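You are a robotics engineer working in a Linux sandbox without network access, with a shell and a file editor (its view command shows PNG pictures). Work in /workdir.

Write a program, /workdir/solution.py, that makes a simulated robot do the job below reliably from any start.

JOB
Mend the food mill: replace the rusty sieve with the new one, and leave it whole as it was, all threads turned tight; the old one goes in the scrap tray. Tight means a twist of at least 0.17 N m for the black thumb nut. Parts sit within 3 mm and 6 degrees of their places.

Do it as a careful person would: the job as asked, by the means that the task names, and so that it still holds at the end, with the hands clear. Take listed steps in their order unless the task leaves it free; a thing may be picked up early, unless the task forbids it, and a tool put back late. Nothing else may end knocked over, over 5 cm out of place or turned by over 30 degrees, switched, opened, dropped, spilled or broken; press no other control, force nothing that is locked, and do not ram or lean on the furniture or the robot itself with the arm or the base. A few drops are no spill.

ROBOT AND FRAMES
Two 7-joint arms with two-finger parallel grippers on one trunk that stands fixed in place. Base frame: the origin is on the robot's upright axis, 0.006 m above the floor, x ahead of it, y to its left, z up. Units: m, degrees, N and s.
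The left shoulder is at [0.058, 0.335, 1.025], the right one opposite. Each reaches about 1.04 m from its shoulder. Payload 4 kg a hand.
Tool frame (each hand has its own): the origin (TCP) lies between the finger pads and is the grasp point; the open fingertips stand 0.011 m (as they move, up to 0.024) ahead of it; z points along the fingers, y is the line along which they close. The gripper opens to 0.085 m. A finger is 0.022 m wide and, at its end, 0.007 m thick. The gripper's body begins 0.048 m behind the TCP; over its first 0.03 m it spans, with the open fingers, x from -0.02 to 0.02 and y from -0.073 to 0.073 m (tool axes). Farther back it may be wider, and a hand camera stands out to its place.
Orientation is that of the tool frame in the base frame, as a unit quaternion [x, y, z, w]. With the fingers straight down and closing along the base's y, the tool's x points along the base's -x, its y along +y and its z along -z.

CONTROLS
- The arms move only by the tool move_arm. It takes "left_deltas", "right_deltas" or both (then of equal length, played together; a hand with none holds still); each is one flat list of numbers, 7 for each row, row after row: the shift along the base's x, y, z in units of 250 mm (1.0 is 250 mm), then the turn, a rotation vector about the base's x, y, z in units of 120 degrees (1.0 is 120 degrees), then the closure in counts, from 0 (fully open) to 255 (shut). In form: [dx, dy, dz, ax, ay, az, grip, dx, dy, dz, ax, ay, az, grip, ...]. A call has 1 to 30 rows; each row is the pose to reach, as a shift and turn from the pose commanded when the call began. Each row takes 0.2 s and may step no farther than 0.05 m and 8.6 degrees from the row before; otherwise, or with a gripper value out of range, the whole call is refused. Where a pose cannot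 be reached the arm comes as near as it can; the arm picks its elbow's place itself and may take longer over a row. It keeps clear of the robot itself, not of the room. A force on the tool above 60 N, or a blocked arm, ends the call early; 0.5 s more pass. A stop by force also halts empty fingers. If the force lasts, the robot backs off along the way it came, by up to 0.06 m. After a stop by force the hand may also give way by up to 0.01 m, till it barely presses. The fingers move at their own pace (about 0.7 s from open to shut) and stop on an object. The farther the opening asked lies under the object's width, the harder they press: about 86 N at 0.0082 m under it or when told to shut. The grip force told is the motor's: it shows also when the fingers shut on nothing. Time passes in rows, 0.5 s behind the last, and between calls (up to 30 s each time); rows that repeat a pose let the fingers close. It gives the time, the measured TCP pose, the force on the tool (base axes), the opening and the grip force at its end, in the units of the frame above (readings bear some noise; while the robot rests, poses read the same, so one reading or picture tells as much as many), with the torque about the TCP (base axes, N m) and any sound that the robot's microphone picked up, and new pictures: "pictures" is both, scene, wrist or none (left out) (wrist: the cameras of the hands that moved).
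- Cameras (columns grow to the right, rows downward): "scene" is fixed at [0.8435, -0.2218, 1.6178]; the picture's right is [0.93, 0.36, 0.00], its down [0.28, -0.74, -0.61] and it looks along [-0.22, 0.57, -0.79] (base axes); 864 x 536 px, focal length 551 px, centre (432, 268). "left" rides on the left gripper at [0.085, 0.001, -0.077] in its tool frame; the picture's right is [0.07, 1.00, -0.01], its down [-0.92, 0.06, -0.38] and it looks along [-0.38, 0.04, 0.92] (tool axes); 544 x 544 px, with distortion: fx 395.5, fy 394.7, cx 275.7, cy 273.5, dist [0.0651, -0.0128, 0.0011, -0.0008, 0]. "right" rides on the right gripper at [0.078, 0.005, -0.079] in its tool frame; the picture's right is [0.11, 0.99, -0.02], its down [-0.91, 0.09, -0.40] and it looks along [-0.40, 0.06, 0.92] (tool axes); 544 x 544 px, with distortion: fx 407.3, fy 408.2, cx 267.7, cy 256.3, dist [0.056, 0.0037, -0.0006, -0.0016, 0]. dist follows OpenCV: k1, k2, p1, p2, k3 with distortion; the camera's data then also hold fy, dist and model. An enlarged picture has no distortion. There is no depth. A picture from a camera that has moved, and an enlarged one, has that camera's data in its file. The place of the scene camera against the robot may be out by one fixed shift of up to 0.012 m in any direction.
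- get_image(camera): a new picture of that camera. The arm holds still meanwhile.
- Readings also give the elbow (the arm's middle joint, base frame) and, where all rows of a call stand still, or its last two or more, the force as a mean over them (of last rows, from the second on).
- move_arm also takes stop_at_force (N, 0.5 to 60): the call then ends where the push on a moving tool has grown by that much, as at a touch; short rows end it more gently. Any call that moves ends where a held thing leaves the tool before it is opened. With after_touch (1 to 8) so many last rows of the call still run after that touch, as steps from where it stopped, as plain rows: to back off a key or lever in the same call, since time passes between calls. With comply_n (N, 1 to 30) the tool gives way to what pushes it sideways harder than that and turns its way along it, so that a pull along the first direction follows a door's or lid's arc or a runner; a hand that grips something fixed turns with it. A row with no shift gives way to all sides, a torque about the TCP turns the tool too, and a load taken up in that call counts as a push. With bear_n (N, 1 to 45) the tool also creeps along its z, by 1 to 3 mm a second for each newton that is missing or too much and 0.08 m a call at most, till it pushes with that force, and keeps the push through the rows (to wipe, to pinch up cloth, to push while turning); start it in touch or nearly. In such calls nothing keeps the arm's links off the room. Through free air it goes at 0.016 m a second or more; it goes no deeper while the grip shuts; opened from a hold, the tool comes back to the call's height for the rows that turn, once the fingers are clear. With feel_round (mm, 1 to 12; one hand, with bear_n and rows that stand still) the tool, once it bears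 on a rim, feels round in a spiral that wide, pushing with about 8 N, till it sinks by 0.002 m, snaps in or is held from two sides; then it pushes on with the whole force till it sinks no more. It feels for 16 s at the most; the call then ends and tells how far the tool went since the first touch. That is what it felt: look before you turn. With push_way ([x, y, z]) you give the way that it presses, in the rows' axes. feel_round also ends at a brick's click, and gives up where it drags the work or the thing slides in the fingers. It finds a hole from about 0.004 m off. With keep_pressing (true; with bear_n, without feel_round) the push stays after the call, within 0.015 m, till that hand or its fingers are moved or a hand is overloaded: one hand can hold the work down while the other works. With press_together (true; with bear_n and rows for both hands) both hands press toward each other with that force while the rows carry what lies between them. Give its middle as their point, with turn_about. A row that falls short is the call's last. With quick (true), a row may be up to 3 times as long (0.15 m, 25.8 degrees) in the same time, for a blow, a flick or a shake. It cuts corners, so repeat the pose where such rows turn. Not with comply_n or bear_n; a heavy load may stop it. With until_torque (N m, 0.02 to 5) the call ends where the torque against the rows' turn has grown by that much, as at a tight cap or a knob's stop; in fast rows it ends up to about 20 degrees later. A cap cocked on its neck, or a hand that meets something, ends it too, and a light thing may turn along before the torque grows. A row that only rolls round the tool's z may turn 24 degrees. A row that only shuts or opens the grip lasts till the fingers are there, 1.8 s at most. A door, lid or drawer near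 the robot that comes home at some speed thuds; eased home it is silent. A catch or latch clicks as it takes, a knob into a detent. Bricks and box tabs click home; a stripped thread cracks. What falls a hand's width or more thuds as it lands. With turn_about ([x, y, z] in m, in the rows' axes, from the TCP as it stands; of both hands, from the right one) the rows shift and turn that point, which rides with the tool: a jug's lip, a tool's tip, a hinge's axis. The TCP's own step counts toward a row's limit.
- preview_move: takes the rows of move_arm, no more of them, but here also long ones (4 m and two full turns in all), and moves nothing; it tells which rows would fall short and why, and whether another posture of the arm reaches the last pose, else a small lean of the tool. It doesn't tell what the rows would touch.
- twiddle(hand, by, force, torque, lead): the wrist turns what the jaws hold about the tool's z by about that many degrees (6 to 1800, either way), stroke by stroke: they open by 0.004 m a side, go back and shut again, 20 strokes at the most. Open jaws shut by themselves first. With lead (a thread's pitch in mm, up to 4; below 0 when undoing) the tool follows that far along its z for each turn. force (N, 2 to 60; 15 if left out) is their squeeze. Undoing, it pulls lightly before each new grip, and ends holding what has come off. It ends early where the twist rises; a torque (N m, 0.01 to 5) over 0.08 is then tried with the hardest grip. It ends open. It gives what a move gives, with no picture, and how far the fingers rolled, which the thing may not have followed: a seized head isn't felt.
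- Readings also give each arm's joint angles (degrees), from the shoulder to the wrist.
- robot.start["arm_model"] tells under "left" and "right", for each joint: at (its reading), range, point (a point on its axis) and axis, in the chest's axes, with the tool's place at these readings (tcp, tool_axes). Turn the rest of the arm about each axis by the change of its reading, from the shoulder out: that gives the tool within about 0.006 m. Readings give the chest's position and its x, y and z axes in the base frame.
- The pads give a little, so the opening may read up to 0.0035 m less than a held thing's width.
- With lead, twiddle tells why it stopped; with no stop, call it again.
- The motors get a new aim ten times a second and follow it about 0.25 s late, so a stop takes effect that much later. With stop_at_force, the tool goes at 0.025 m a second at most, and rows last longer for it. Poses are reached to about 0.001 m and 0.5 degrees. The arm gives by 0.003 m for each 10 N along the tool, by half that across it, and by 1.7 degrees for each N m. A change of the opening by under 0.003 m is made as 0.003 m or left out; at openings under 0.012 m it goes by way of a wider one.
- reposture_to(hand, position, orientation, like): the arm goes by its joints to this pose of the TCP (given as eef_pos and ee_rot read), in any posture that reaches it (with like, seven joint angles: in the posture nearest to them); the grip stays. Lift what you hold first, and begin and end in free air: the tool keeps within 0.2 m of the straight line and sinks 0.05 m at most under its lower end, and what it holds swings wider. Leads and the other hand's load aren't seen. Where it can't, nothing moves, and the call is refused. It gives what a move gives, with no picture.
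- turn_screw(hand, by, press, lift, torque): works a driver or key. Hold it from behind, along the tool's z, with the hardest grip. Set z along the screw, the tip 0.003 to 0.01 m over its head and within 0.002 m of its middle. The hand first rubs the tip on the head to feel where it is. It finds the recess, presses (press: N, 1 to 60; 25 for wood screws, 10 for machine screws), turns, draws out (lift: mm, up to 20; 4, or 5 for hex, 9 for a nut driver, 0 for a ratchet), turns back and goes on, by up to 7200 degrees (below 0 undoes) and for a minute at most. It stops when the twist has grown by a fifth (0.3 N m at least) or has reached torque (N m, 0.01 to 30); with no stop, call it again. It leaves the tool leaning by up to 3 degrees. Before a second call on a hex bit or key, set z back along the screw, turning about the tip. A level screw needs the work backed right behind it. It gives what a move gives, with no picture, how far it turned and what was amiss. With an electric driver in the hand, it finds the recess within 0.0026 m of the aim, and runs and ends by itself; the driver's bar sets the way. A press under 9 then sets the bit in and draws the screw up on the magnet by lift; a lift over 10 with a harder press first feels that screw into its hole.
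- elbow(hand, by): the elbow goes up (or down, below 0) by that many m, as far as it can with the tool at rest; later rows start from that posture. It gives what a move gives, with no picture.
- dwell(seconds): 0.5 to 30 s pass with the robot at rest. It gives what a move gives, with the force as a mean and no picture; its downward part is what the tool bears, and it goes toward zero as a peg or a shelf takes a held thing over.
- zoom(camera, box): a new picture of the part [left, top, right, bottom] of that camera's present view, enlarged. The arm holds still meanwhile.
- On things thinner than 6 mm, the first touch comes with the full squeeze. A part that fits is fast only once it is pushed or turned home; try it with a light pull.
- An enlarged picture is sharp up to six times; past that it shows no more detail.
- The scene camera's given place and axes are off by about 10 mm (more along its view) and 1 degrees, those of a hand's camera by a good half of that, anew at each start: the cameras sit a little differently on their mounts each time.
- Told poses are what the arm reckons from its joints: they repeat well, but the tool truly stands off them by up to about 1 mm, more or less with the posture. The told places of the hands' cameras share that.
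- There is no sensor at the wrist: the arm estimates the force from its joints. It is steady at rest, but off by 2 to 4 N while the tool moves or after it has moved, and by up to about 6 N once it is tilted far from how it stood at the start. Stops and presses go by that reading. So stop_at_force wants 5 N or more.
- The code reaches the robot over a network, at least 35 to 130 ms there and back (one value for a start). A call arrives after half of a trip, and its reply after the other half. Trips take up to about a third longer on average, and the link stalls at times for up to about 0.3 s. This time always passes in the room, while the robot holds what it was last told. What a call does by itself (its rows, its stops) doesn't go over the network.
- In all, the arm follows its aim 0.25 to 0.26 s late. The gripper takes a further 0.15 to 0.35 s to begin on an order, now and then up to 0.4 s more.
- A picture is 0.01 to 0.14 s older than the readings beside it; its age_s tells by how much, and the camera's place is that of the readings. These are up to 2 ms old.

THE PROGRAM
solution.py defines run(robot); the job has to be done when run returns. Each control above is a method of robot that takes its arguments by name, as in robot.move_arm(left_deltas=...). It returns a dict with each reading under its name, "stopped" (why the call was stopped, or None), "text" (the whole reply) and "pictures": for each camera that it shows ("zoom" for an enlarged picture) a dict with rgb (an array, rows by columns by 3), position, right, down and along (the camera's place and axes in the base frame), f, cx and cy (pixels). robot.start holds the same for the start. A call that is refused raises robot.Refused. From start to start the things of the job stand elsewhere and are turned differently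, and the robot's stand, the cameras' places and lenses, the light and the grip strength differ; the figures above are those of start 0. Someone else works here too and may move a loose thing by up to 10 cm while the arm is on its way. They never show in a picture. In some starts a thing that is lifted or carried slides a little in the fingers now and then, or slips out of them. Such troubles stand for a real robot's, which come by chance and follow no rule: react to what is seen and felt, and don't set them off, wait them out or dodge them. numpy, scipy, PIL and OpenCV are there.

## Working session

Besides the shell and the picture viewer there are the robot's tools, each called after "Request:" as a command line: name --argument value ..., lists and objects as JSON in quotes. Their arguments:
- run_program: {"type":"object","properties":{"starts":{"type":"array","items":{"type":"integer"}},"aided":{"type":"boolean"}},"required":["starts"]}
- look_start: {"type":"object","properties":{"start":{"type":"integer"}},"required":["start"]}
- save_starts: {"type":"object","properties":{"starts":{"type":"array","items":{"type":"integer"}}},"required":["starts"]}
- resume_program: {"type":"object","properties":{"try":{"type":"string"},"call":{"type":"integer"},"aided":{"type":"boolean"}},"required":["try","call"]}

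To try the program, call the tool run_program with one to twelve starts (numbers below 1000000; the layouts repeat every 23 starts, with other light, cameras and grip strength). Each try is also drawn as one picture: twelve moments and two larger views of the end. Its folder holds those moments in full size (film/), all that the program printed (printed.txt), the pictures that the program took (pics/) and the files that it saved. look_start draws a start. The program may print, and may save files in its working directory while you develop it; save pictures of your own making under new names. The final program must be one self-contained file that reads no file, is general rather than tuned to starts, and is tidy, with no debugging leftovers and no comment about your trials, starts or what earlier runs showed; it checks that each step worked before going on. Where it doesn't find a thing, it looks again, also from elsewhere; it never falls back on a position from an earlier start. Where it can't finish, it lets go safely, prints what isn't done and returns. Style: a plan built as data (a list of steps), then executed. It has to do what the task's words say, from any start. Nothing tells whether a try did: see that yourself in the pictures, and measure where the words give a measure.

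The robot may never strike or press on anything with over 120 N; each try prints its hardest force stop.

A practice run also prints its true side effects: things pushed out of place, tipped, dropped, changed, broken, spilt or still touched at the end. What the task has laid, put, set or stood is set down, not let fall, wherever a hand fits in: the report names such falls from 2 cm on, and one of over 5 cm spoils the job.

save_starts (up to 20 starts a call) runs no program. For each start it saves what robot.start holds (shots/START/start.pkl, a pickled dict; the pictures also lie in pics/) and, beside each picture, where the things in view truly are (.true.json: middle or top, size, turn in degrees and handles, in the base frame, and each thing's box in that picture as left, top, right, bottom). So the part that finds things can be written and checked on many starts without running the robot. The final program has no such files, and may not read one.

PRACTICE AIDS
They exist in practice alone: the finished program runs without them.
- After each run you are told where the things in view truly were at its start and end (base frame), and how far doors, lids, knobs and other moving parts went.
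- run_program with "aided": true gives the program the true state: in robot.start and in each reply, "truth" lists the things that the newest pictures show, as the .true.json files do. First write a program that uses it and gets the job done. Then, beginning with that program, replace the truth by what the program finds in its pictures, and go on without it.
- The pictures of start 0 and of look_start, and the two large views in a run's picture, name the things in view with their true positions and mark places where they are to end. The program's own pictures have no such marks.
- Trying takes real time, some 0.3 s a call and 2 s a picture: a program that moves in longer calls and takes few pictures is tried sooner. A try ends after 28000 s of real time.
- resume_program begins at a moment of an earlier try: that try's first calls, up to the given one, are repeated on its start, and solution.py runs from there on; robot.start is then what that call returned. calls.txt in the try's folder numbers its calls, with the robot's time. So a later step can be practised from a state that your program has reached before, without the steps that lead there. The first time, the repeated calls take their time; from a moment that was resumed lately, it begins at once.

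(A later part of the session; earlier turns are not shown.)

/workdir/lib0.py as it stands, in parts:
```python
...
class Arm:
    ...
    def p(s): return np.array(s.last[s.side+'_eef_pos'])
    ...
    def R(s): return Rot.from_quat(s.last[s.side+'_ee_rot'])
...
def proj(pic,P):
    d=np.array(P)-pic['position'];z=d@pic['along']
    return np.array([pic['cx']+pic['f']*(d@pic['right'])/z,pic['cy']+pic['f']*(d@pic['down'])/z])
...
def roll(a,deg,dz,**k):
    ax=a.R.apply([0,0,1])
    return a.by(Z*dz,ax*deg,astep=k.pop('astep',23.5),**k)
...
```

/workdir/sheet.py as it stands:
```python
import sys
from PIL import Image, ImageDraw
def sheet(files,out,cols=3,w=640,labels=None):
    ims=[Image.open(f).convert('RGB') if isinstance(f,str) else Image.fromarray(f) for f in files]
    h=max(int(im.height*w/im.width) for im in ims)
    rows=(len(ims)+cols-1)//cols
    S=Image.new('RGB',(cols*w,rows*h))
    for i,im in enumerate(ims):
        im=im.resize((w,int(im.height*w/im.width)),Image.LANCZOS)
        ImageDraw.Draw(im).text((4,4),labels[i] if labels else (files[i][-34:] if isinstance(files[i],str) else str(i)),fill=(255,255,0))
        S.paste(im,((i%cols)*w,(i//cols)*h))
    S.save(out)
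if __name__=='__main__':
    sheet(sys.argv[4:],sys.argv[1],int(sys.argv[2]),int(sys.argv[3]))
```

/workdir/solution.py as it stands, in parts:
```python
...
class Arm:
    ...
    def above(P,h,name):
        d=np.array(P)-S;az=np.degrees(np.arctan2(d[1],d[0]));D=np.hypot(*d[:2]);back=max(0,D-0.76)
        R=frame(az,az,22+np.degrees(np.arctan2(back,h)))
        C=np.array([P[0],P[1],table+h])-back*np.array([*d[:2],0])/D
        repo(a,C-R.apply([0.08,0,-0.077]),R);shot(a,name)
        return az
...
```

View /workdir/v/a.jpg

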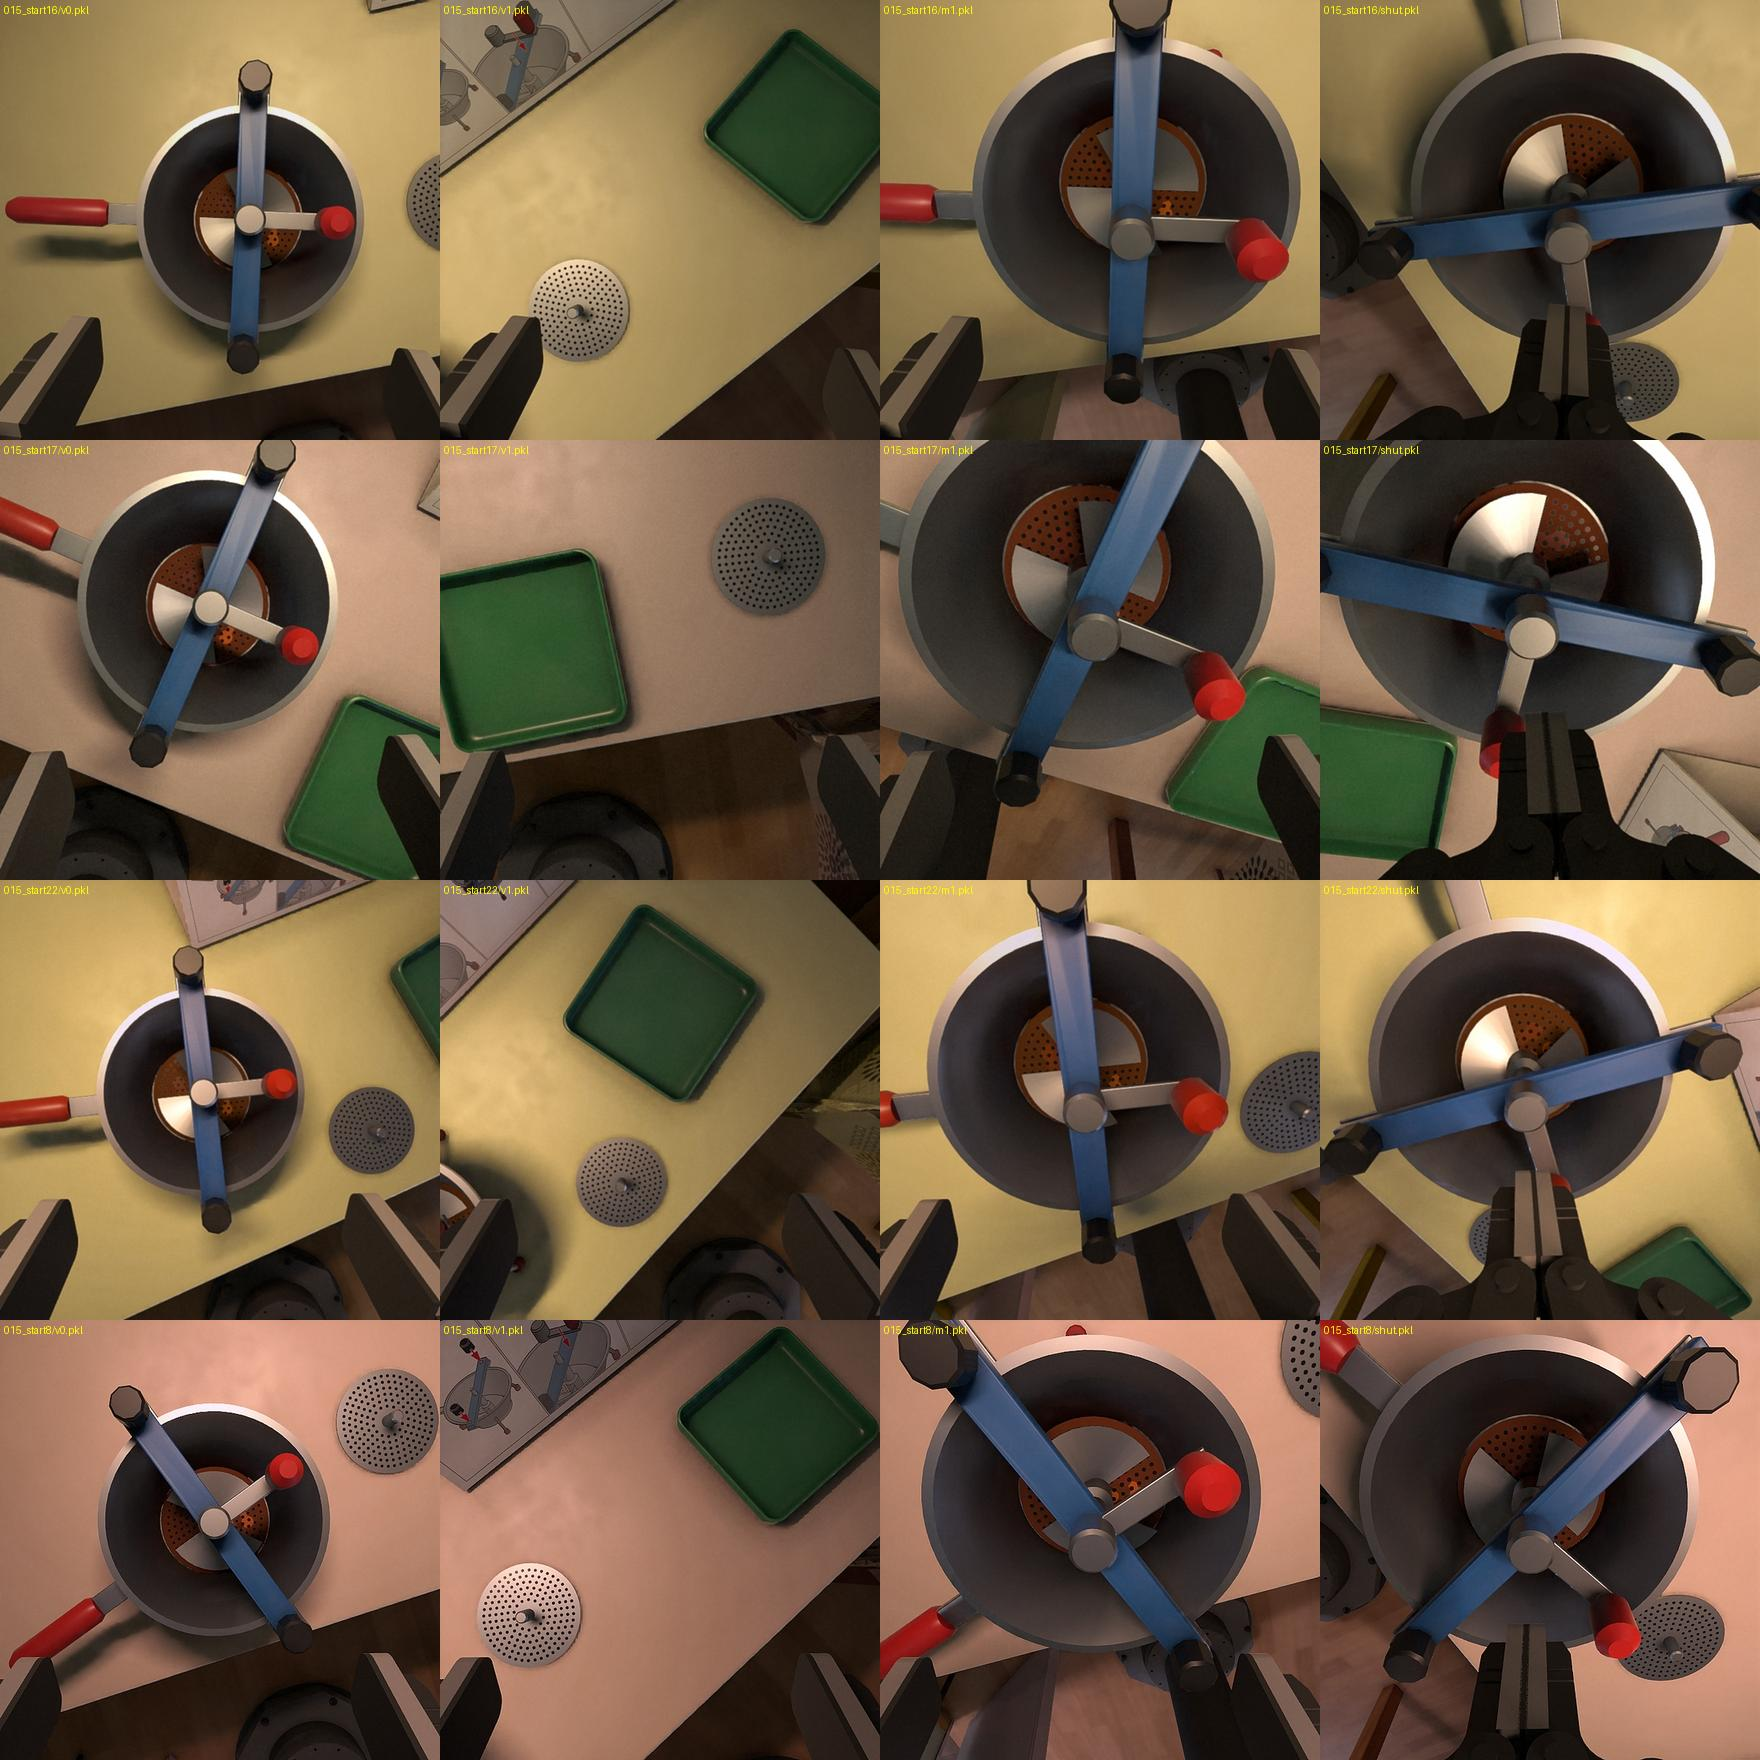

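```bash
mkdir -p /workdir/src; cd /workdir; cat > src/a_geom.py <<'E'
"""Mend the food mill: swap its rusty sieve for the new one and screw it together again.

The crank is a tight push fit on the paddle's shaft and holds the bridge captive, so these
three are lifted out and put back as one unit, called the works below. Things are found by
fitting the edges of simple models to the pictures of the hand's camera.
"""
import functools
import itertools

import cv2
import numpy as np
from scipy import ndimage
from scipy.spatial import ConvexHull
from scipy.spatial.transform import Rotation

EX, EY, UP = np.eye(3)


class Trouble(Exception):
    """A step did not work out."""


# ---------------------------------------------------------------------------------- geometry

def unit(v):
    return v / np.maximum(np.linalg.norm(v, axis=-1, keepdims=True), 1e-12)


def wrap(angle, period=360.0):
    return (angle + period / 2) % period - period / 2


def bearing(v):
    return np.degrees(np.arctan2(v[1], v[0]))


def toward(angle):
    return np.array([np.cos(np.radians(angle)), np.sin(np.radians(angle)), 0.0])


def at_height(point, z):
    return np.array([point[0], point[1], z])


def apart(a, b):
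    """Distance as seen from above."""
    return np.linalg.norm(np.asarray(a)[..., :2] - np.asarray(b)[..., :2], axis=-1)


def turn(vector):
    return Rotation.from_rotvec(vector, degrees=True).as_matrix()


def turn_between(start, end):
    return Rotation.from_matrix(end @ start.T).as_rotvec(degrees=True)


def angle_between(a, b):
    return np.degrees(np.arccos(np.clip(unit(a) @ unit(b), -1, 1)))


def swing(a, b):
    """The least turn that takes direction a to direction b."""
    return turn(unit(np.cross(a, b)) * angle_between(a, b))


class Pose:
    """A place p and axes R (as columns); calling it maps local points outward."""

    def __init__(self, p=(0, 0, 0), R=np.eye(3)):
        self.p, self.R = np.array(p, float), np.array(R, float)

    def __call__(self, points):
        return np.asarray(points) @ self.R.T + self.p

    def __mul__(self, other):
        return Pose(self(other.p), self.R @ other.R)

    def inverse(self):
        return Pose(-self.R.T @ self.p, self.R.T)

    def moved(self, shift=(0, 0, 0), vector=None):
        return Pose(self.p + shift, self.R if vector is None else turn(vector) @ self.R)

    @property
    def axis(self):
        return self.R[:, 2]

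    @property
    def yaw(self):
        return bearing(self.R[:, 0])

    @property
    def tilt(self):
        return angle_between(self.axis, UP)


def upright(point, yaw=0.0):
    return Pose(point, turn(UP * yaw))


# ------------------------------------------------------------------------------------ shapes

def ring(radius, z, sides=36, x=0.0, y=0.0):
    a = np.arange(sides) * 2 * np.pi / sides
    return np.c_[x + radius * np.cos(a), y + radius * np.sin(a), np.full(sides, z)]


class Shape:
    """Points along the edges of a body, with the normals of the two faces that meet there."""

    def __init__(self, edges, spacing, planes=None, corners=None):
        rows = []
        for a, b, one, other, sharp in edges:
            count = max(1, round(np.linalg.norm(b - a) / spacing))
            for t in (np.arange(count) + 0.5) / count:
                rows.append(np.r_[a + t * (b - a), unit(b - a), one, other, sharp])
        rows = np.array(rows).reshape(-1, 13)
        self.points, self.tangents, self.one, self.other = np.split(rows[:, :12], 4, axis=1)
        self.sharp = rows[:, 12] > 0
        self.planes, self.corners = planes, corners

    def facing(self, eye):
        """Which points lie on the outline or on a crease turned to the eye."""
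        ray = eye - self.points
        one, other = (ray * self.one).sum(1) > 0, (ray * self.other).sum(1) > 0
        return (one ^ other) | (one & self.sharp)

    def hides(self, points, eye):
        if self.planes is None:
            return np.zeros(len(points), bool)
        normals, offsets = self.planes[:, :3], self.planes[:, 3] + 0.0001
        here, there = points @ normals.T + offsets, eye @ normals.T + offsets
        crossing = here / np.where(here == there, 1e-12, here - there)
        enter = np.where(here > there, crossing, 0).max(1)
        leave = np.where(here < there, crossing, 1).min(1)
        return np.maximum(enter, 0) < leave


def solid(points, spacing=0.002, drawn=True):
    """The convex body round these points; one that is not drawn only hides others."""
    hull = ConvexHull(points)
    edges = []
    for i, neighbours in enumerate(hull.neighbors if drawn else []):
        for k, j in enumerate(neighbours):
            one, other = hull.equations[i, :3], hull.equations[j, :3]
            if i < j and one @ other < 0.99999:
                a, b = hull.points[np.delete(hull.simplices[i], k)]
                edges.append((a, b, one, other, one @ other < 0.93))
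    planes = np.unique(hull.equations.round(6) + 0.0, axis=0)
    return Shape(edges, spacing, planes, hull.points[hull.vertices])


def lathe(profile, sides=36, x=0.0, y=0.0, **options):
    return solid(np.vstack([ring(r, z, sides, x, y) for r, z in profile]), **options)


def block(xs, ys, zs, **options):
    return solid(np.array(list(itertools.product(xs, ys, zs))), **options)


def loops(*polygons, spacing=0.004):
    """Closed lines that show from every side."""
    return Shape([(a, b, UP, -UP, True) for points in polygons
                  for a, b in zip(points, np.roll(points, -1, axis=0))], spacing,
                 corners=np.vstack(polygons))


class Funnel(Shape):
    """The wall of a bowl, which hides what is behind it."""

    def __init__(self, bottom, top):
        super().__init__([], 1, corners=np.vstack([ring(*bottom), ring(*top)]))
        self.bottom, self.top = bottom, top

    def hides(self, points, eye):
        inside = []
        for z in (np.maximum(points[:, 2], self.bottom[1]), self.top[1]):
            along = (z - points[:, 2]) / (eye[2] - points[:, 2])
            where = points + along[:, None] * (eye - points)
            wall = np.interp(z, (self.bottom[1], self.top[1]), (self.bottom[0], self.top[0]))
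            inside.append(np.hypot(where[:, 0], where[:, 1]) < wall)
        return (inside[0] != inside[1]) & (points[:, 2] < self.top[1] - 0.001)


class Body:
    """Shapes at a pose, enlarged by a factor."""

    def __init__(self, shapes, pose, size=1.0):
        self.shapes, self.pose, self.size = shapes, pose, size

    def outward(self, points):
        return self.pose(np.asarray(points) * self.size)

    def inward(self, points):
        return (points - self.pose.p) @ self.pose.R / self.size

    def hides(self, points, eye):
        points, eye = self.inward(points), self.inward(eye)
        return np.any([shape.hides(points, eye) for shape in self.shapes], axis=0)

    def corners(self):
        return self.outward(np.vstack([shape.corners for shape in self.shapes]))

    def edges(self, eye, others):
        """Local points and tangents of the edges that show from the eye."""
        facing = [(s, s.facing(self.inward(eye))) for s in self.shapes]
        points = np.vstack([s.points[keep] for s, keep in facing])
        tangents = np.vstack([s.tangents[keep] for s, keep in facing])
        hidden = np.any([other.hides(self.outward(points), eye) for other in others], axis=0)
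        return points[~hidden], tangents[~hidden]


E
cat > src/c_view.py <<'E'
# ---------------------------------------------------------------------------------- pictures

def told_camera(picture):
    axes = np.array([picture["right"], picture["down"], picture["along"]], float).T
    return Pose(picture["position"], Rotation.from_matrix(axes).as_matrix())


class View:
    """An undistorted picture; `error` is the camera's true pose relative to its told one."""

    def __init__(self, picture, error=Pose(), hand=None):
        self.rgb, self.f = picture["rgb"], picture["f"]
        self.centre = np.array([picture["cx"], picture["cy"]]) - 0.5
        self.told, self.error = told_camera(picture), error
        self.hand = [hand] if hand else []

    @property
    def camera(self):
        return self.told * self.error

    @functools.cached_property
    def tones(self):
        """Colours on a scale that gives dark and bright edges a like strength."""
        return np.log(cv2.GaussianBlur(self.rgb.astype(np.float32), (0, 0), 0.8) + 60)

    @functools.cached_property
    def slopes(self):
        return [cv2.Scharr(self.tones, -1, dx, 1 - dx, scale=1 / 32) for dx in (1, 0)]

    @functools.cached_property
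    def grain(self):
        return max(0.002, float(np.median(np.linalg.norm(np.dstack(self.slopes), axis=2))))

    @functools.lru_cache(maxsize=6)
    def edge_maps(self, blur):
        """For each of twelve directions, how well an edge across it shows near each pixel."""
        gx, gy = self.slopes
        xx, xy, yy = (gx * gx).sum(2), (gx * gy).sum(2), (gy * gy).sum(2)
        strength = np.sqrt(np.hypot(xx - yy, 2 * xy))
        direction = np.arctan2(2 * xy, xx - yy) / 2
        crest = (strength / (cv2.dilate(strength, np.ones((3, 3))) + 1e-6)) ** 2
        worth = crest * strength ** 2 / (strength ** 2 + (6 * self.grain) ** 2)
        disc = cv2.getStructuringElement(cv2.MORPH_ELLIPSE, (2 * blur + 1,) * 2)
        maps = [worth * np.cos(direction - np.float32(k * np.pi / 12)) ** 16 for k in range(12)]
        return np.array([cv2.GaussianBlur(cv2.dilate(m, disc), (0, 0), 0.4 + blur / 2)
                         for m in maps])

    def project(self, points, camera=None):
        camera = camera or self.camera
        local = (points - camera.p) @ camera.R
        return self.centre + self.f * local[..., :2] / np.maximum(local[..., 2:], 1e-3)

    def ray(self, pixels):
        flat = (np.asarray(pixels, float) - self.centre) / self.f
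        return unit(np.concatenate([flat, np.ones_like(flat[..., :1])], -1) @ self.camera.R.T)

    def on_level(self, pixels, z):
        ray, eye = self.ray(pixels), self.camera.p
        return eye + ray * (z - eye[2]) / np.minimum(ray[..., 2:], -1e-3)

    def within(self, pixels, margin=2):
        limit = np.array(self.rgb.shape[1::-1]) - 1 - margin
        return np.all((pixels >= margin) & (pixels <= limit), axis=-1)

    def shows(self, points):
        seen = self.within(self.project(points))
        for hand in self.hand:
            seen[seen] = ~hand.hides(points[seen], self.camera.p)
        return seen

    def normals(self, points, tangents, camera=None):
        along = unit(self.project(points + 0.0002 * tangents, camera) - self.project(points, camera))
        return np.stack([along[..., 1], -along[..., 0]], axis=-1)

    def crossings(self, pixels, normals, span):
        """Offsets and worths of the edges met along each normal, within span pixels."""
        steps = np.arange(-span - 0.5, span + 0.75, 0.5)
        grid = (pixels[:, None] + steps[:, None] * normals[:, None]).astype(np.float32)
        gx, gy = (cv2.remap(g, grid, None, cv2.INTER_CUBIC) for g in self.slopes)
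        light = np.exp(cv2.remap(self.tones, grid, None, cv2.INTER_CUBIC))
        nx, ny = normals[:, None, :1], normals[:, None, 1:]
        across = np.linalg.norm(gx * nx + gy * ny, axis=2)[:, 1:-1]
        aslant = np.linalg.norm(gx * ny - gy * nx, axis=2)[:, 1:-1]
        linear = np.linalg.norm((gx * nx + gy * ny) * light, axis=2)
        before, here, after = linear[:, :-2], linear[:, 1:-1], linear[:, 2:]
        peak = ((here > before) & (here >= after) & (across > 2.5 * self.grain)
                & (aslant < 0.3 * across + self.grain))
        bend = np.minimum(before - 2 * here + after, -1e-9)
        offsets = steps[1:-1] + np.clip(0.25 * (before - after) / bend, -0.25, 0.25)
        return offsets, peak * across / (across + 10 * self.grain)


def fit(views, build, spreads, spans=(6, 3, 2), behind=(), calibrate=False):
    """Move the bodies that build(x) gives till their edges lie on those of the pictures.

    x starts at zero and is expected to stay within about `spreads`. With calibrate, its last
    six values correct the camera's pose. Returns x and, for each body, the share of its
    visible edges that the pictures confirm.
    """
    spreads = np.array(spreads, float)

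    def state(x):
        change = Pose().moved(x[-6:-3], x[-3:]) if calibrate else Pose()
        return build(x), [view.camera * change for view in views]

    def match(x, span):
        bodies, cameras = state(x)
        matches = []
        for (i, view), (j, body) in itertools.product(enumerate(views), enumerate(bodies)):
            local, tangents = body.edges(cameras[i].p, [*bodies, *behind, *view.hand])
            pixels = view.project(body.outward(local), cameras[i])
            keep = view.within(pixels, 3)
            if keep.any():
                local, pixels, tangents = local[keep], pixels[keep], tangents[keep]
                normals = view.normals(body.outward(local), tangents @ body.pose.R.T, cameras[i])
                matches.append((i, j, local, pixels, normals, *view.crossings(pixels, normals, span)))
        return matches

    def travel(x, matches):
        bodies, cameras = state(x)
        return np.concatenate([
            ((views[i].project(bodies[j].outward(local), cameras[i]) - pixels) * normals).sum(1)
            for i, j, local, pixels, normals, _, _ in matches])

    x = np.zeros(len(spreads))
    for span in spans:
        matches = match(x, span)
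        if not matches:
            break
        offsets, worths = (np.vstack([m[k] for m in matches]) for k in (5, 6))
        rates = np.array([travel(x + 0.01 * step, matches) for step in np.diag(spreads)]).T / 0.01
        rows, change = np.arange(len(offsets)), np.zeros(len(x))
        for width in span * np.array([0.7, 0.6, 0.5, 0.4, 0.35, 0.3]):
            weights = worths * np.exp(-0.5 * ((offsets - (rates @ change)[:, None]) / width) ** 2)
            best = weights.argmax(1)
            weighted = rates.T * weights[rows, best] * 0.15 / width ** 2
            change = np.linalg.solve(weighted @ rates + np.eye(len(x)),
                                     weighted @ offsets[rows, best] - x / spreads)
        x = x + change * spreads
    confirmed, visible = np.zeros((2, len(build(x))))
    for _, j, _, _, _, offsets, worths in match(x, 2):
        confirmed[j] += ((worths > 0) & (np.abs(offsets) < 1.1)).any(1).sum()
        visible[j] += len(offsets)
    return x, confirmed / np.maximum(visible, 12)


E
cat > dev.py <<'E'
import glob,pickle,sys,json
import numpy as np,cv2
from sheet import sheet
def load(*names):
    g={}
    for n in names: exec(compile(open(glob.glob(f'/workdir/src/{n}*.py')[0]).read(),n,'exec'),g)
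    return g
def P(f): return pickle.load(open(f,'rb'))
def draw(view,bodies,behind=(),k=2,col=(0,255,0),crop=None):
    im=cv2.resize(view.rgb,None,fx=k,fy=k,interpolation=cv2.INTER_CUBIC)
    im=(255*(im/255.)**0.7).astype(np.uint8);allp=[]
    for b in bodies:
        pts,_=b.edges(view.camera.p,[*bodies,*behind,*view.hand])
        for u in view.project(b.outward(pts)):
            u=np.clip((u+0.5)*k-0.5,-5000,5000);allp.append(u)
            cv2.circle(im,(int(round(u[0])),int(round(u[1]))),1,col,-1)
    if crop is not None and allp:
        a=np.array(allp);c=(a.min(0)+a.max(0))/2;h=int((a.max(0)-a.min(0)).max()/2+crop);h=min(h,min(im.shape[:2])//2)
        c=np.clip(c,h,np.array(im.shape[1::-1])-h).astype(int);im=im[c[1]-h:c[1]+h,c[0]-h:c[0]+h]
    return np.ascontiguousarray(im)
def T(tr,name): return [t for t in tr if t['name']==name]
E
cat > t1.py <<'E'
from dev import *
globals().update(load('a_','c_'))
D=dict(ro=0.0805,ri=0.0748,zr=0.0765,bw=0.0105,bl=0.1142,bt=0.086,hr=0.0115,hc=0.0018,ht=0.109,kx=0.0577,kr=0.0106,kt=0.128,kc=0.004,kr2=0.006,nr=0.0128,nc=0.0015,nh=0.019,aw=0.006,az=0.091,sy=0.1008)
def model(D):
    g=type('g',(),D)
    bowl=[loops(ring(g.ro,g.zr,96),ring(g.ri,g.zr,96))]
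    bridge=[block((-g.bw,g.bw),(-g.bl,g.bl),(g.zr,g.bt),spacing=0.004)]
    crank=[lathe([(g.hr,0.088),(g.hr,g.ht-g.hc),(g.hr-g.hc,g.ht)]),lathe([(0.006,0.091),(g.kr,0.098),(g.kr,g.kt-g.kc),(g.kr2,g.kt)],x=g.kx),block((0,0.063),(-g.aw,g.aw),(0.088,g.az))]
    nut=[lathe([(g.nr,0),(g.nr,g.nh-g.nc),(g.nr-g.nc,g.nh)],10)]
    return bowl,bridge,crank,nut
d='runs/015_start22'
st=P(d+'/start.pkl');tr=st['truth']
views=[View(P(f'{d}/{n}.pkl')) for n in ['v0','m0','m1','m2','m3']]
b=T(tr,'blue mill bridge')[0];s=b['size'][1]/0.2285;table=T(tr,'new sieve')[0]['foot_top_z'][0]
M=upright(at_height(b['centre'],table),b['yaw'])
bowl,bridge,crank,nut=model(D)
def build(x):
    m=M.moved(x[:3],UP*x[3]);k=s+x[4]
    return [Body(bowl,m,k),Body(bridge,m,k),Body(crank,m,k)]
import time;t=time.time()
x,sc=fit(views,build,[.002,.002,.002,1,.005]+[.005]*3+[.5]*3,spans=(24,16,10,6,3,2),calibrate=True);print(x.round(4),sc,time.time()-t)
for v in views: v.error=Pose().moved(x[-6:-3],x[-3:])
B=build(x)+[Body(nut,upright(at_height(n['centre'],n['foot_top_z'][0]),n['yaw']),s) for n in T(tr,'black thumb nut')]
sheet([draw(v,B) for v in views[2:5:2]],'v/a.jpg',2,1000)
E
python3 t1.py
```

```text
[-3.000e-04  4.000e-04  1.900e-03 -7.807e-01  8.300e-03 -1.000e-03
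  3.000e-04  1.220e-02 -1.573e-01  5.365e-01  1.919e-01] [0.41807229 0.43531202 0.42207308] 0.4544086456298828
```

View /workdir/v/a.jpg

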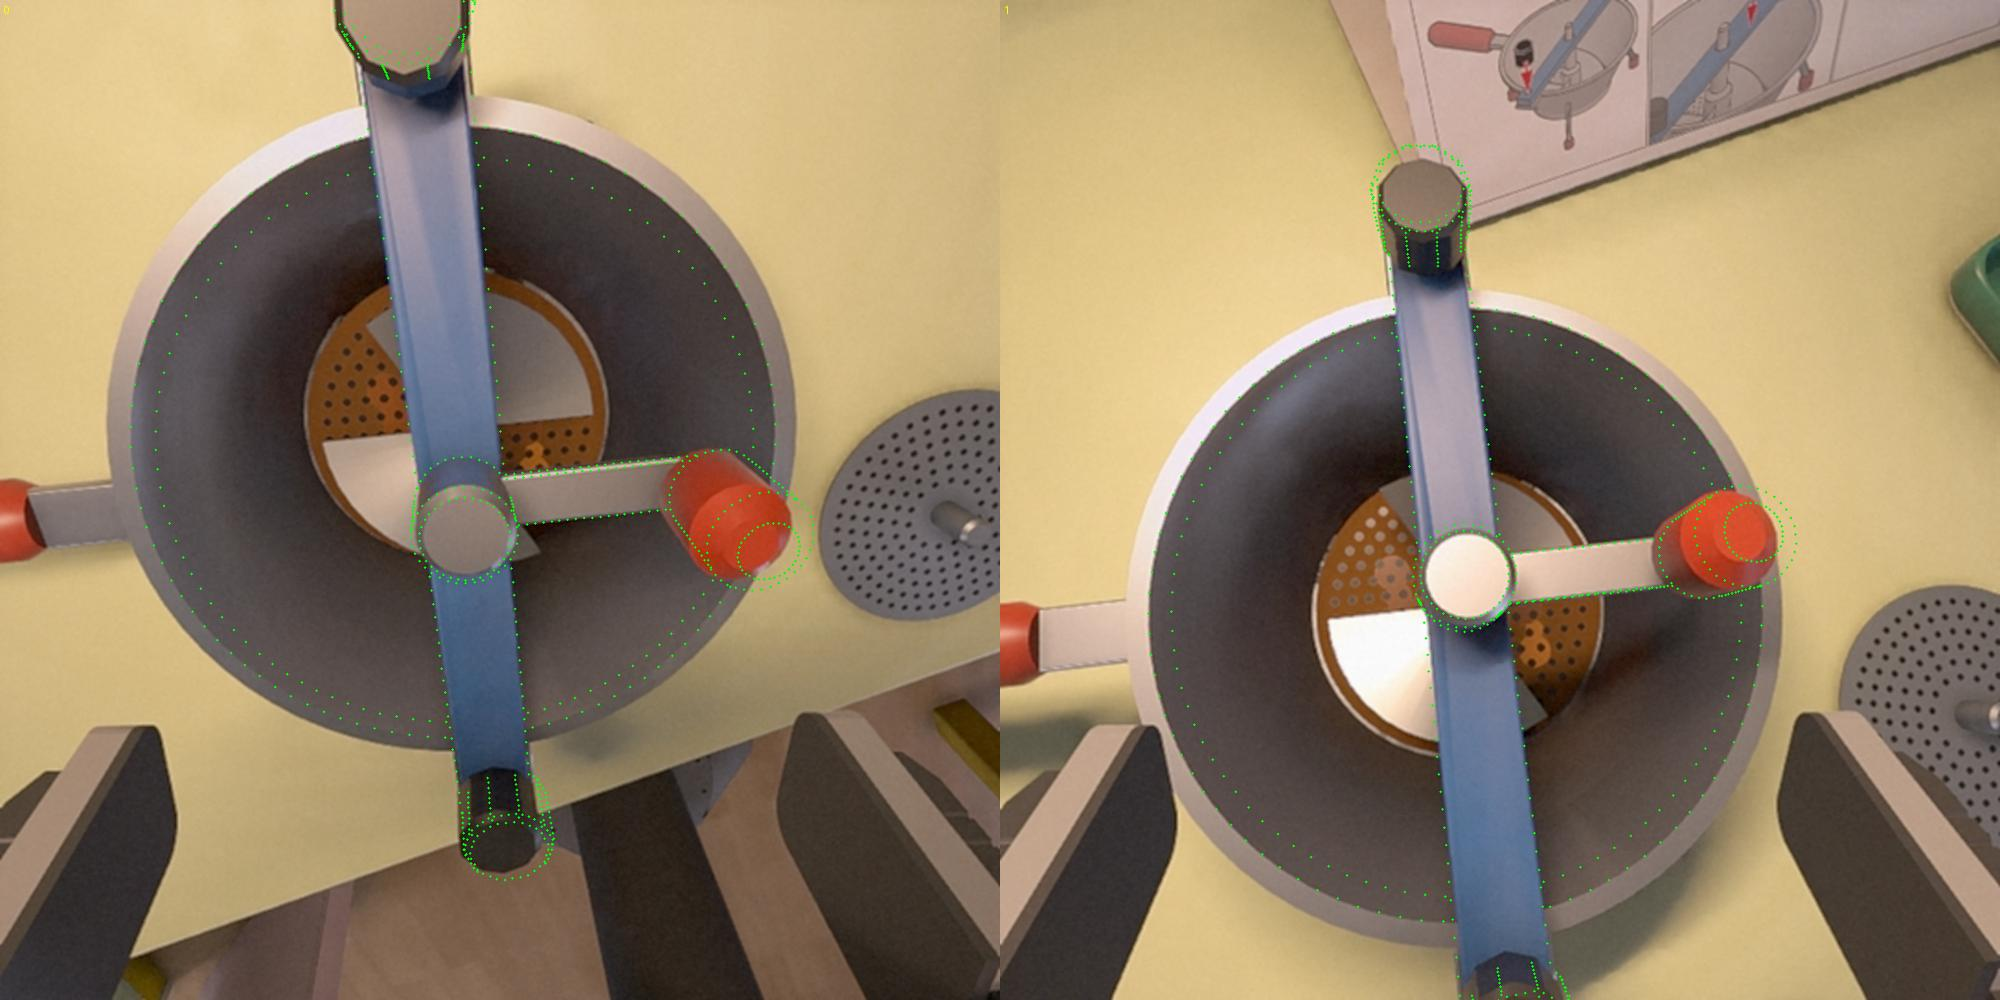

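```bash
cd /workdir; cat > dims.py <<'E'
from dev import *
globals().update(load('a_','c_'))
class Def(Body):
    def __init__(s,shape,pose,size,fn): super().__init__([shape],pose,size);s.fn=fn
    def outward(s,p): return s.pose(s.fn(np.asarray(p))*s.size)
    def edges(s,eye,others):
        return Body(s.shapes,s.pose,s.size).edges(eye,others)
_c={}
def mk(spec0,spec,pose,size):
    kind=spec0[0];key=repr(spec0)
    if kind=='ring':
        if key not in _c:_c[key]=loops(ring(spec0[1],spec0[2],96,*spec0[3:]))
        c0=np.array([*(spec0[3:] or (0,0)),spec0[2]]);c1=np.array([*(spec[3:] or (0,0)),spec[2]])
        return Def(_c[key],pose,size,lambda p:(p-c0)*spec[1]/spec0[1]+c1)
    if kind=='block':
        if key not in _c:_c[key]=block(*spec0[1:],spacing=0.003)
        def fn(p): return np.stack([spec[i+1][0]+(p[:,i]-spec0[i+1][0])*(spec[i+1][1]-spec[i+1][0])/(spec0[i+1][1]-spec0[i+1][0]) for i in range(3)],1)
        return Def(_c[key],pose,size,fn)
    if kind=='lathe':
        if key not in _c:_c[key]=lathe(*spec0[1:])
        a=np.array(spec0[1]);b=np.array(spec[1])
        def fn(p):
            k=np.interp(p[:,2],a[:,1],b[:,0])/np.interp(p[:,2],a[:,1],a[:,0])
            return np.c_[(p[:,0]-spec0[3])*k+spec[3],(p[:,1]-spec0[4])*k+spec[4],np.interp(p[:,2],a[:,1],b[:,1])]
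        return Def(_c[key],pose,size,fn)
E
cat > t1.py <<'E'
from dims import *
D0=dict(ro=0.0895,ri=0.0835,zr=0.0765,bw=0.0105,bl=0.1142,bt=0.086,hr=0.0115,hc=0.107,hr2=0.0097,ht=0.109,kx=0.0577,kr=0.0106,kt=0.128,kc=0.124,kr2=0.006,kb=0.098,kr0=0.006,nr=0.0128,nc=0.0175,nr2=0.0113,nh=0.019,aw=0.006,az=0.091,sr=0.05,st=0.002,pr=0.005,pc=0.0215,pr2=0.004,ph=0.023)
def model(D):
    g=type('g',(),D)
    return dict(bowl=[('ring',g.ro,g.zr),('ring',g.ri,g.zr)],
    bridge=[('block',(-g.bw,g.bw),(-g.bl,g.bl),(g.zr,g.bt))],
    crank=[('lathe',[(g.hr,0.088),(g.hr,g.hc),(g.hr2,g.ht)],36,0,0),('lathe',[(g.kr0,0.091),(g.kr,g.kb),(g.kr,g.kc),(g.kr2,g.kt)],36,g.kx,0),('block',(0,0.063),(-g.aw,g.aw),(0.088,g.az))],
    nut=[('lathe',[(g.nr,0),(g.nr,g.nc),(g.nr2,g.nh)],10,0,0)],
    sieve=[('lathe',[(g.sr,0),(g.sr,g.st)],72,0,0),('lathe',[(g.pr,0),(g.pr,g.pc),(g.pr2,g.ph)],24,0,0)])
out={}
for start in (22,8,16,17):
    D=dict(D0)
    d=f'runs/015_start{start}'
    st=P(d+'/start.pkl');tr=st['truth']
    views=[View(P(f'{d}/{n}.pkl')) for n in ['v0','m0','m1','m2','m3','v1']]
    b=T(tr,'blue mill bridge')[0];s=b['size'][1]/0.2285;table=T(tr,'new sieve')[0]['foot_top_z'][0]
    M=upright(at_height(b['centre'],table),b['yaw'])
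    kinds=['bowl','bridge','crank','nut','nut','sieve']
    poses=[M,M,M]+[upright(at_height(n['centre'],n['foot_top_z'][0]),n['yaw']) for n in T(tr,'black thumb nut')+T(tr,'new sieve')]
    for it in range(5):
        free=[k for k in D if k not in('sr','zr','nh','st')] if it>0 else ['ro','ri']
        m0=model(D)
        def ps(x): return [p.moved([x[4*i],x[4*i+1],x[2]+(x[4*i+2] if i in(3,4) else 0)],UP*x[4*i+3]) for i,p in enumerate(poses)]
        def build(x):
            m=model({**D,**{k:D[k]+v for k,v in zip(free,x[24:])}})
            return [mk(a,b,p,s) for k,p in zip(kinds,ps(x)) for a,b in zip(m0[k],m[k])]
        x,sc=fit(views,build,[.0005,.0005,.0003,1]*3+[.0005,.0005,.0005,8]*3+[0.001]*len(free)+[.005]*3+[.5]*3,spans=(20,12,8,4) if it==0 else (5,3,2) if it<3 else (2,2),calibrate=True)
        for v in views: v.error=v.error*Pose().moved(x[-6:-3],x[-3:])
        poses=ps(x);D={**D,**{k:D[k]+v for k,v in zip(free,x[24:])}}
    e=views[0].error
    print(start,'s',round(s,3),'err',(e.p*1000).round(1),turn_between(np.eye(3),e.R).round(2),sc.round(2))
    print(' '.join(f'{k}={v*1000:.2f}' for k,v in D.items()))
    print([(list((p.p*1000).round(1).tolist()),round(float(p.yaw),1)) for p in poses],apart(poses[3].p,poses[4].p)/2/s)
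    out[start]=(e.p,e.R)
    m0=model(D)
    if start==22:sheet([draw(v,build(x*0)) for v in views[3:5]],'v/a.jpg',2,900)
pickle.dump(out,open('cal.pkl','wb'))
E
python3 t1.py
```

```text
22 s 1.037 err [-1.   0.1  6.4] [-0.14  0.59 -0.29] [0.9  0.9  0.87 0.8  0.79 0.83 0.7  0.7  0.76 0.45]
ro=84.44 ri=84.44 zr=76.50 bw=10.34 bl=113.96 bt=85.79 hr=11.62 hc=107.07 hr2=9.66 ht=109.05 kx=57.73 kr=11.00 kt=127.86 kc=121.98 kr2=5.76 kb=98.90 kr0=6.16 nr=12.49 nc=17.02 nr2=10.63 nh=19.00 aw=6.41 az=90.92 sr=50.00 st=2.00 pr=5.97 pc=21.61 pr2=4.04 ph=22.31
[([550.5, 591.4, 713.1], -56.0), ([550.7, 591.5, 713.1], -56.0), ([550.9, 590.9, 713.1], -56.0), ([463.7, 532.9, 802.5], -74.1), ([637.3, 649.8, 804.0], 64.1), ([606.3, 393.6, 713.1], -71.4)] 0.10088533019152797
8 s 1.037 err [-1.8 -1.6 12.7] [ 0.08  0.14 -0.07] [0.96 0.96 0.91 0.87 0.86 0.77 0.76 0.82 0.88 0.63]
ro=84.25 ri=84.25 zr=76.50 bw=10.28 bl=113.79 bt=85.87 hr=11.49 hc=106.84 hr2=9.57 ht=109.28 kx=57.50 kr=10.96 kt=127.80 kc=122.07 kr2=5.71 kb=98.46 kr0=5.78 nr=12.50 nc=17.24 nr2=10.51 nh=19.00 aw=5.99 az=91.14 sr=50.00 st=2.00 pr=5.87 pc=21.00 pr2=4.14 ph=21.79
[([648.1, 506.0, 720.5], -37.0), ([648.1, 506.1, 720.5], -37.5), ([648.4, 505.7, 720.5], -37.5), ([584.6, 423.2, 811.6], -68.5), ([711.4, 588.8, 810.2], 42.2), ([793.5, 367.5, 720.5], 152.5)] 0.10051778748523167
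16 s 1.02 err [ 0.5 -2.6  0.2] [ 0.37 -0.43 -0.32] [0.97 0.97 0.91 0.82 0.87 0.79 0.73 0.72 0.91 0.6 ]
ro=90.09 ri=84.27 zr=76.50 bw=10.29 bl=113.62 bt=85.89 hr=11.53 hc=107.11 hr2=9.61 ht=109.18 kx=57.56 kr=10.98 kt=127.98 kc=122.09 kr2=5.74 kb=98.92 kr0=6.47 nr=12.45 nc=17.14 nr2=10.52 nh=19.00 aw=6.42 az=91.13 sr=50.00 st=2.00 pr=5.88 pc=21.06 pr2=3.99 ph=21.91
[([658.0, 551.2, 729.0], -67.0), ([658.2, 551.3, 729.0], -66.9), ([658.2, 550.7, 729.0], -66.8), ([563.8, 510.9, 817.1], -49.0), ([752.4, 591.5, 818.8], -91.4), ([763.3, 370.7, 729.0], 18.5)] 0.1005545264928335
17 s 1.037 err [-8.8 -5.2  3.2] [0.15 0.02 1.04] [0.94 0.96 0.9  0.87 0.84 0.65 0.71 0.74 0.86 0.59]
ro=89.90 ri=84.08 zr=76.50 bw=10.25 bl=113.50 bt=85.86 hr=11.51 hc=106.87 hr2=9.60 ht=108.81 kx=57.40 kr=10.97 kt=127.79 kc=121.98 kr2=5.71 kb=98.86 kr0=6.16 nr=12.41 nc=17.27 nr2=10.47 nh=19.00 aw=6.33 az=90.92 sr=50.00 st=2.00 pr=5.88 pc=21.66 pr2=4.13 ph=22.65
[([668.6, -441.4, 716.6], -126.0), ([668.8, -441.4, 716.6], -126.5), ([668.4, -441.8, 716.6], -126.5), ([585.0, -379.4, 806.8], -108.9), ([752.3, -503.3, 807.3], -13.5), ([358.2, -776.5, 716.6], -71.0)] 0.10035023503905403
```

```bash
cd /workdir; cat > t2.py <<'E'
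from dims import *
cal=P('cal.pkl')
def rect(v,pose,xs,ys,res):
    X,Y=np.meshgrid(np.arange(*xs,res),np.arange(*ys,res));pts=pose(np.dstack([X,Y,0*X]))
    im=cv2.remap(v.rgb,v.project(pts).astype(np.float32),None,cv2.INTER_CUBIC)
    im=(255*(im/255.)**0.7).astype(np.uint8)
    return im
def grid(im,xs,ys,res,step):
    im=im.copy()
    for x in np.arange(np.ceil(xs[0]/step)*step,xs[1],step):
        u=int(round((x-xs[0])/res));im[::6,min(u,im.shape[1]-1)]=(0,255,255);cv2.putText(im,'%d'%round(x*1000),(u+2,12),0,0.4,(255,255,0))
    for y in np.arange(np.ceil(ys[0]/step)*step,ys[1],step):
        u=int(round((y-ys[0])/res));im[min(u,im.shape[0]-1),::6]=(0,255,255);cv2.putText(im,'%d'%round(y*1000),(2,u-2),0,0.4,(255,255,0))
    return im
ims=[]
for start in (22,17):
    pic=P(f'runs/015_start{start}/m3.pkl');v=View(pic,Pose(*cal[start]));tool=Pose(*pic['tool'][:2])
    for sy in (-1,1):
        pl=tool*Pose([0,sy*0.04255,0],np.array([EX,UP,-EY]).T);xs=(-0.022,0.022);ys=(-0.026,0.018)
        ims.append(grid(rect(v,pl,xs,ys,0.0001),xs,ys,0.0001,0.005))
pic=P(f'runs/015_start22/m3.pkl');v=View(pic,Pose(*cal[22]));tool=Pose(*pic['tool'][:2])
pl=tool*Pose([0.011,0,0],np.array([EY,UP,EX]).T);xs=(0.035,0.079);ys=(-0.026,0.018)
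ims.append(grid(rect(v,pl,xs,ys,0.0001),xs,ys,0.0001,0.005))
pic=P(f'runs/015_start22/shut.pkl');v=View(pic,Pose(*cal[22]));tool=Pose(*pic['tool'][:2]);print(pic['tool'][2])
pl=tool*Pose([0.011,0,0],np.array([EY,UP,EX]).T);xs=(-0.044,0.044);ys=(-0.058,0.03)
ims.append(grid(rect(v,pl,xs,ys,0.0002),xs,ys,0.0002,0.01))
s=0.992
M=upright([.5505,.5914,.7131],-56)
v=View(P('runs/015_start16/v0.pkl'),Pose(*cal[16]));M16=upright([.658,.5512,.729],-67);k=1.02*.957
xs=(-0.22,0.1);ys=(-0.16,0.16)
ims.append(grid(rect(v,lambda p:M16((p+UP*0.08)*k),xs,ys,0.0007),xs,ys,0.0007,0.04))
v=View(P('runs/009_start22/m5.pkl'),Pose(*cal[22]))
S=upright([.5525,.5895,.7131+.022],-55)
x,sc=fit([v],lambda x:[Body([loops(ring(0.0522,0,72))],S.moved([x[0],x[1],0]),s+x[2])],[.003,.003,.005],spans=(20,10,5,2));S=S.moved([x[0],x[1],0]);print(x,sc)
xs=ys=(-0.055,0.055)
im=rect(v,lambda p:S(p*(s+x[2])),xs,ys,0.00025);ims.append(grid(im,xs,ys,0.00025,0.01))
g=im[...,0].astype(int)-im[...,2];n,l,st,c=cv2.connectedComponentsWithStats((g<35).astype(np.uint8))
c=(c[(st[:,4]>40)&(st[:,4]<300)]*0.00025-0.055);r=np.hypot(*c.T);print(np.median(st[:,4]))
o=np.argsort(r)
for grp in np.split(o,np.where(np.diff(r[o])>0.002)[0]+1):
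    a=np.sort(np.degrees(np.arctan2(c[grp,1],c[grp,0])));print(len(grp),r[grp].mean().round(4),np.median(np.diff(a)).round(2),a[np.argsort(abs(a))[:3]].round(1))
sheet(ims,'v/a.jpg',4,440)
E
python3 t2.py
```

```text
0.0
[4.26320041e-05 1.82641937e-05 5.40352500e-03] [1.]
62.0
13 0.0151 25.82 [ 25.5 -25.8  50.2]
20 0.0211 17.93 [ -0.4  17.3 -18.1]
26 0.0271 13.85 [ -0.3  13.3 -14. ]
32 0.0332 11.27 [ -0.3  10.8 -11.5]
38 0.0392 9.43 [-0.4  9.  -9.8]
44 0.0452 8.14 [-0.4  7.8 -8.5]
```

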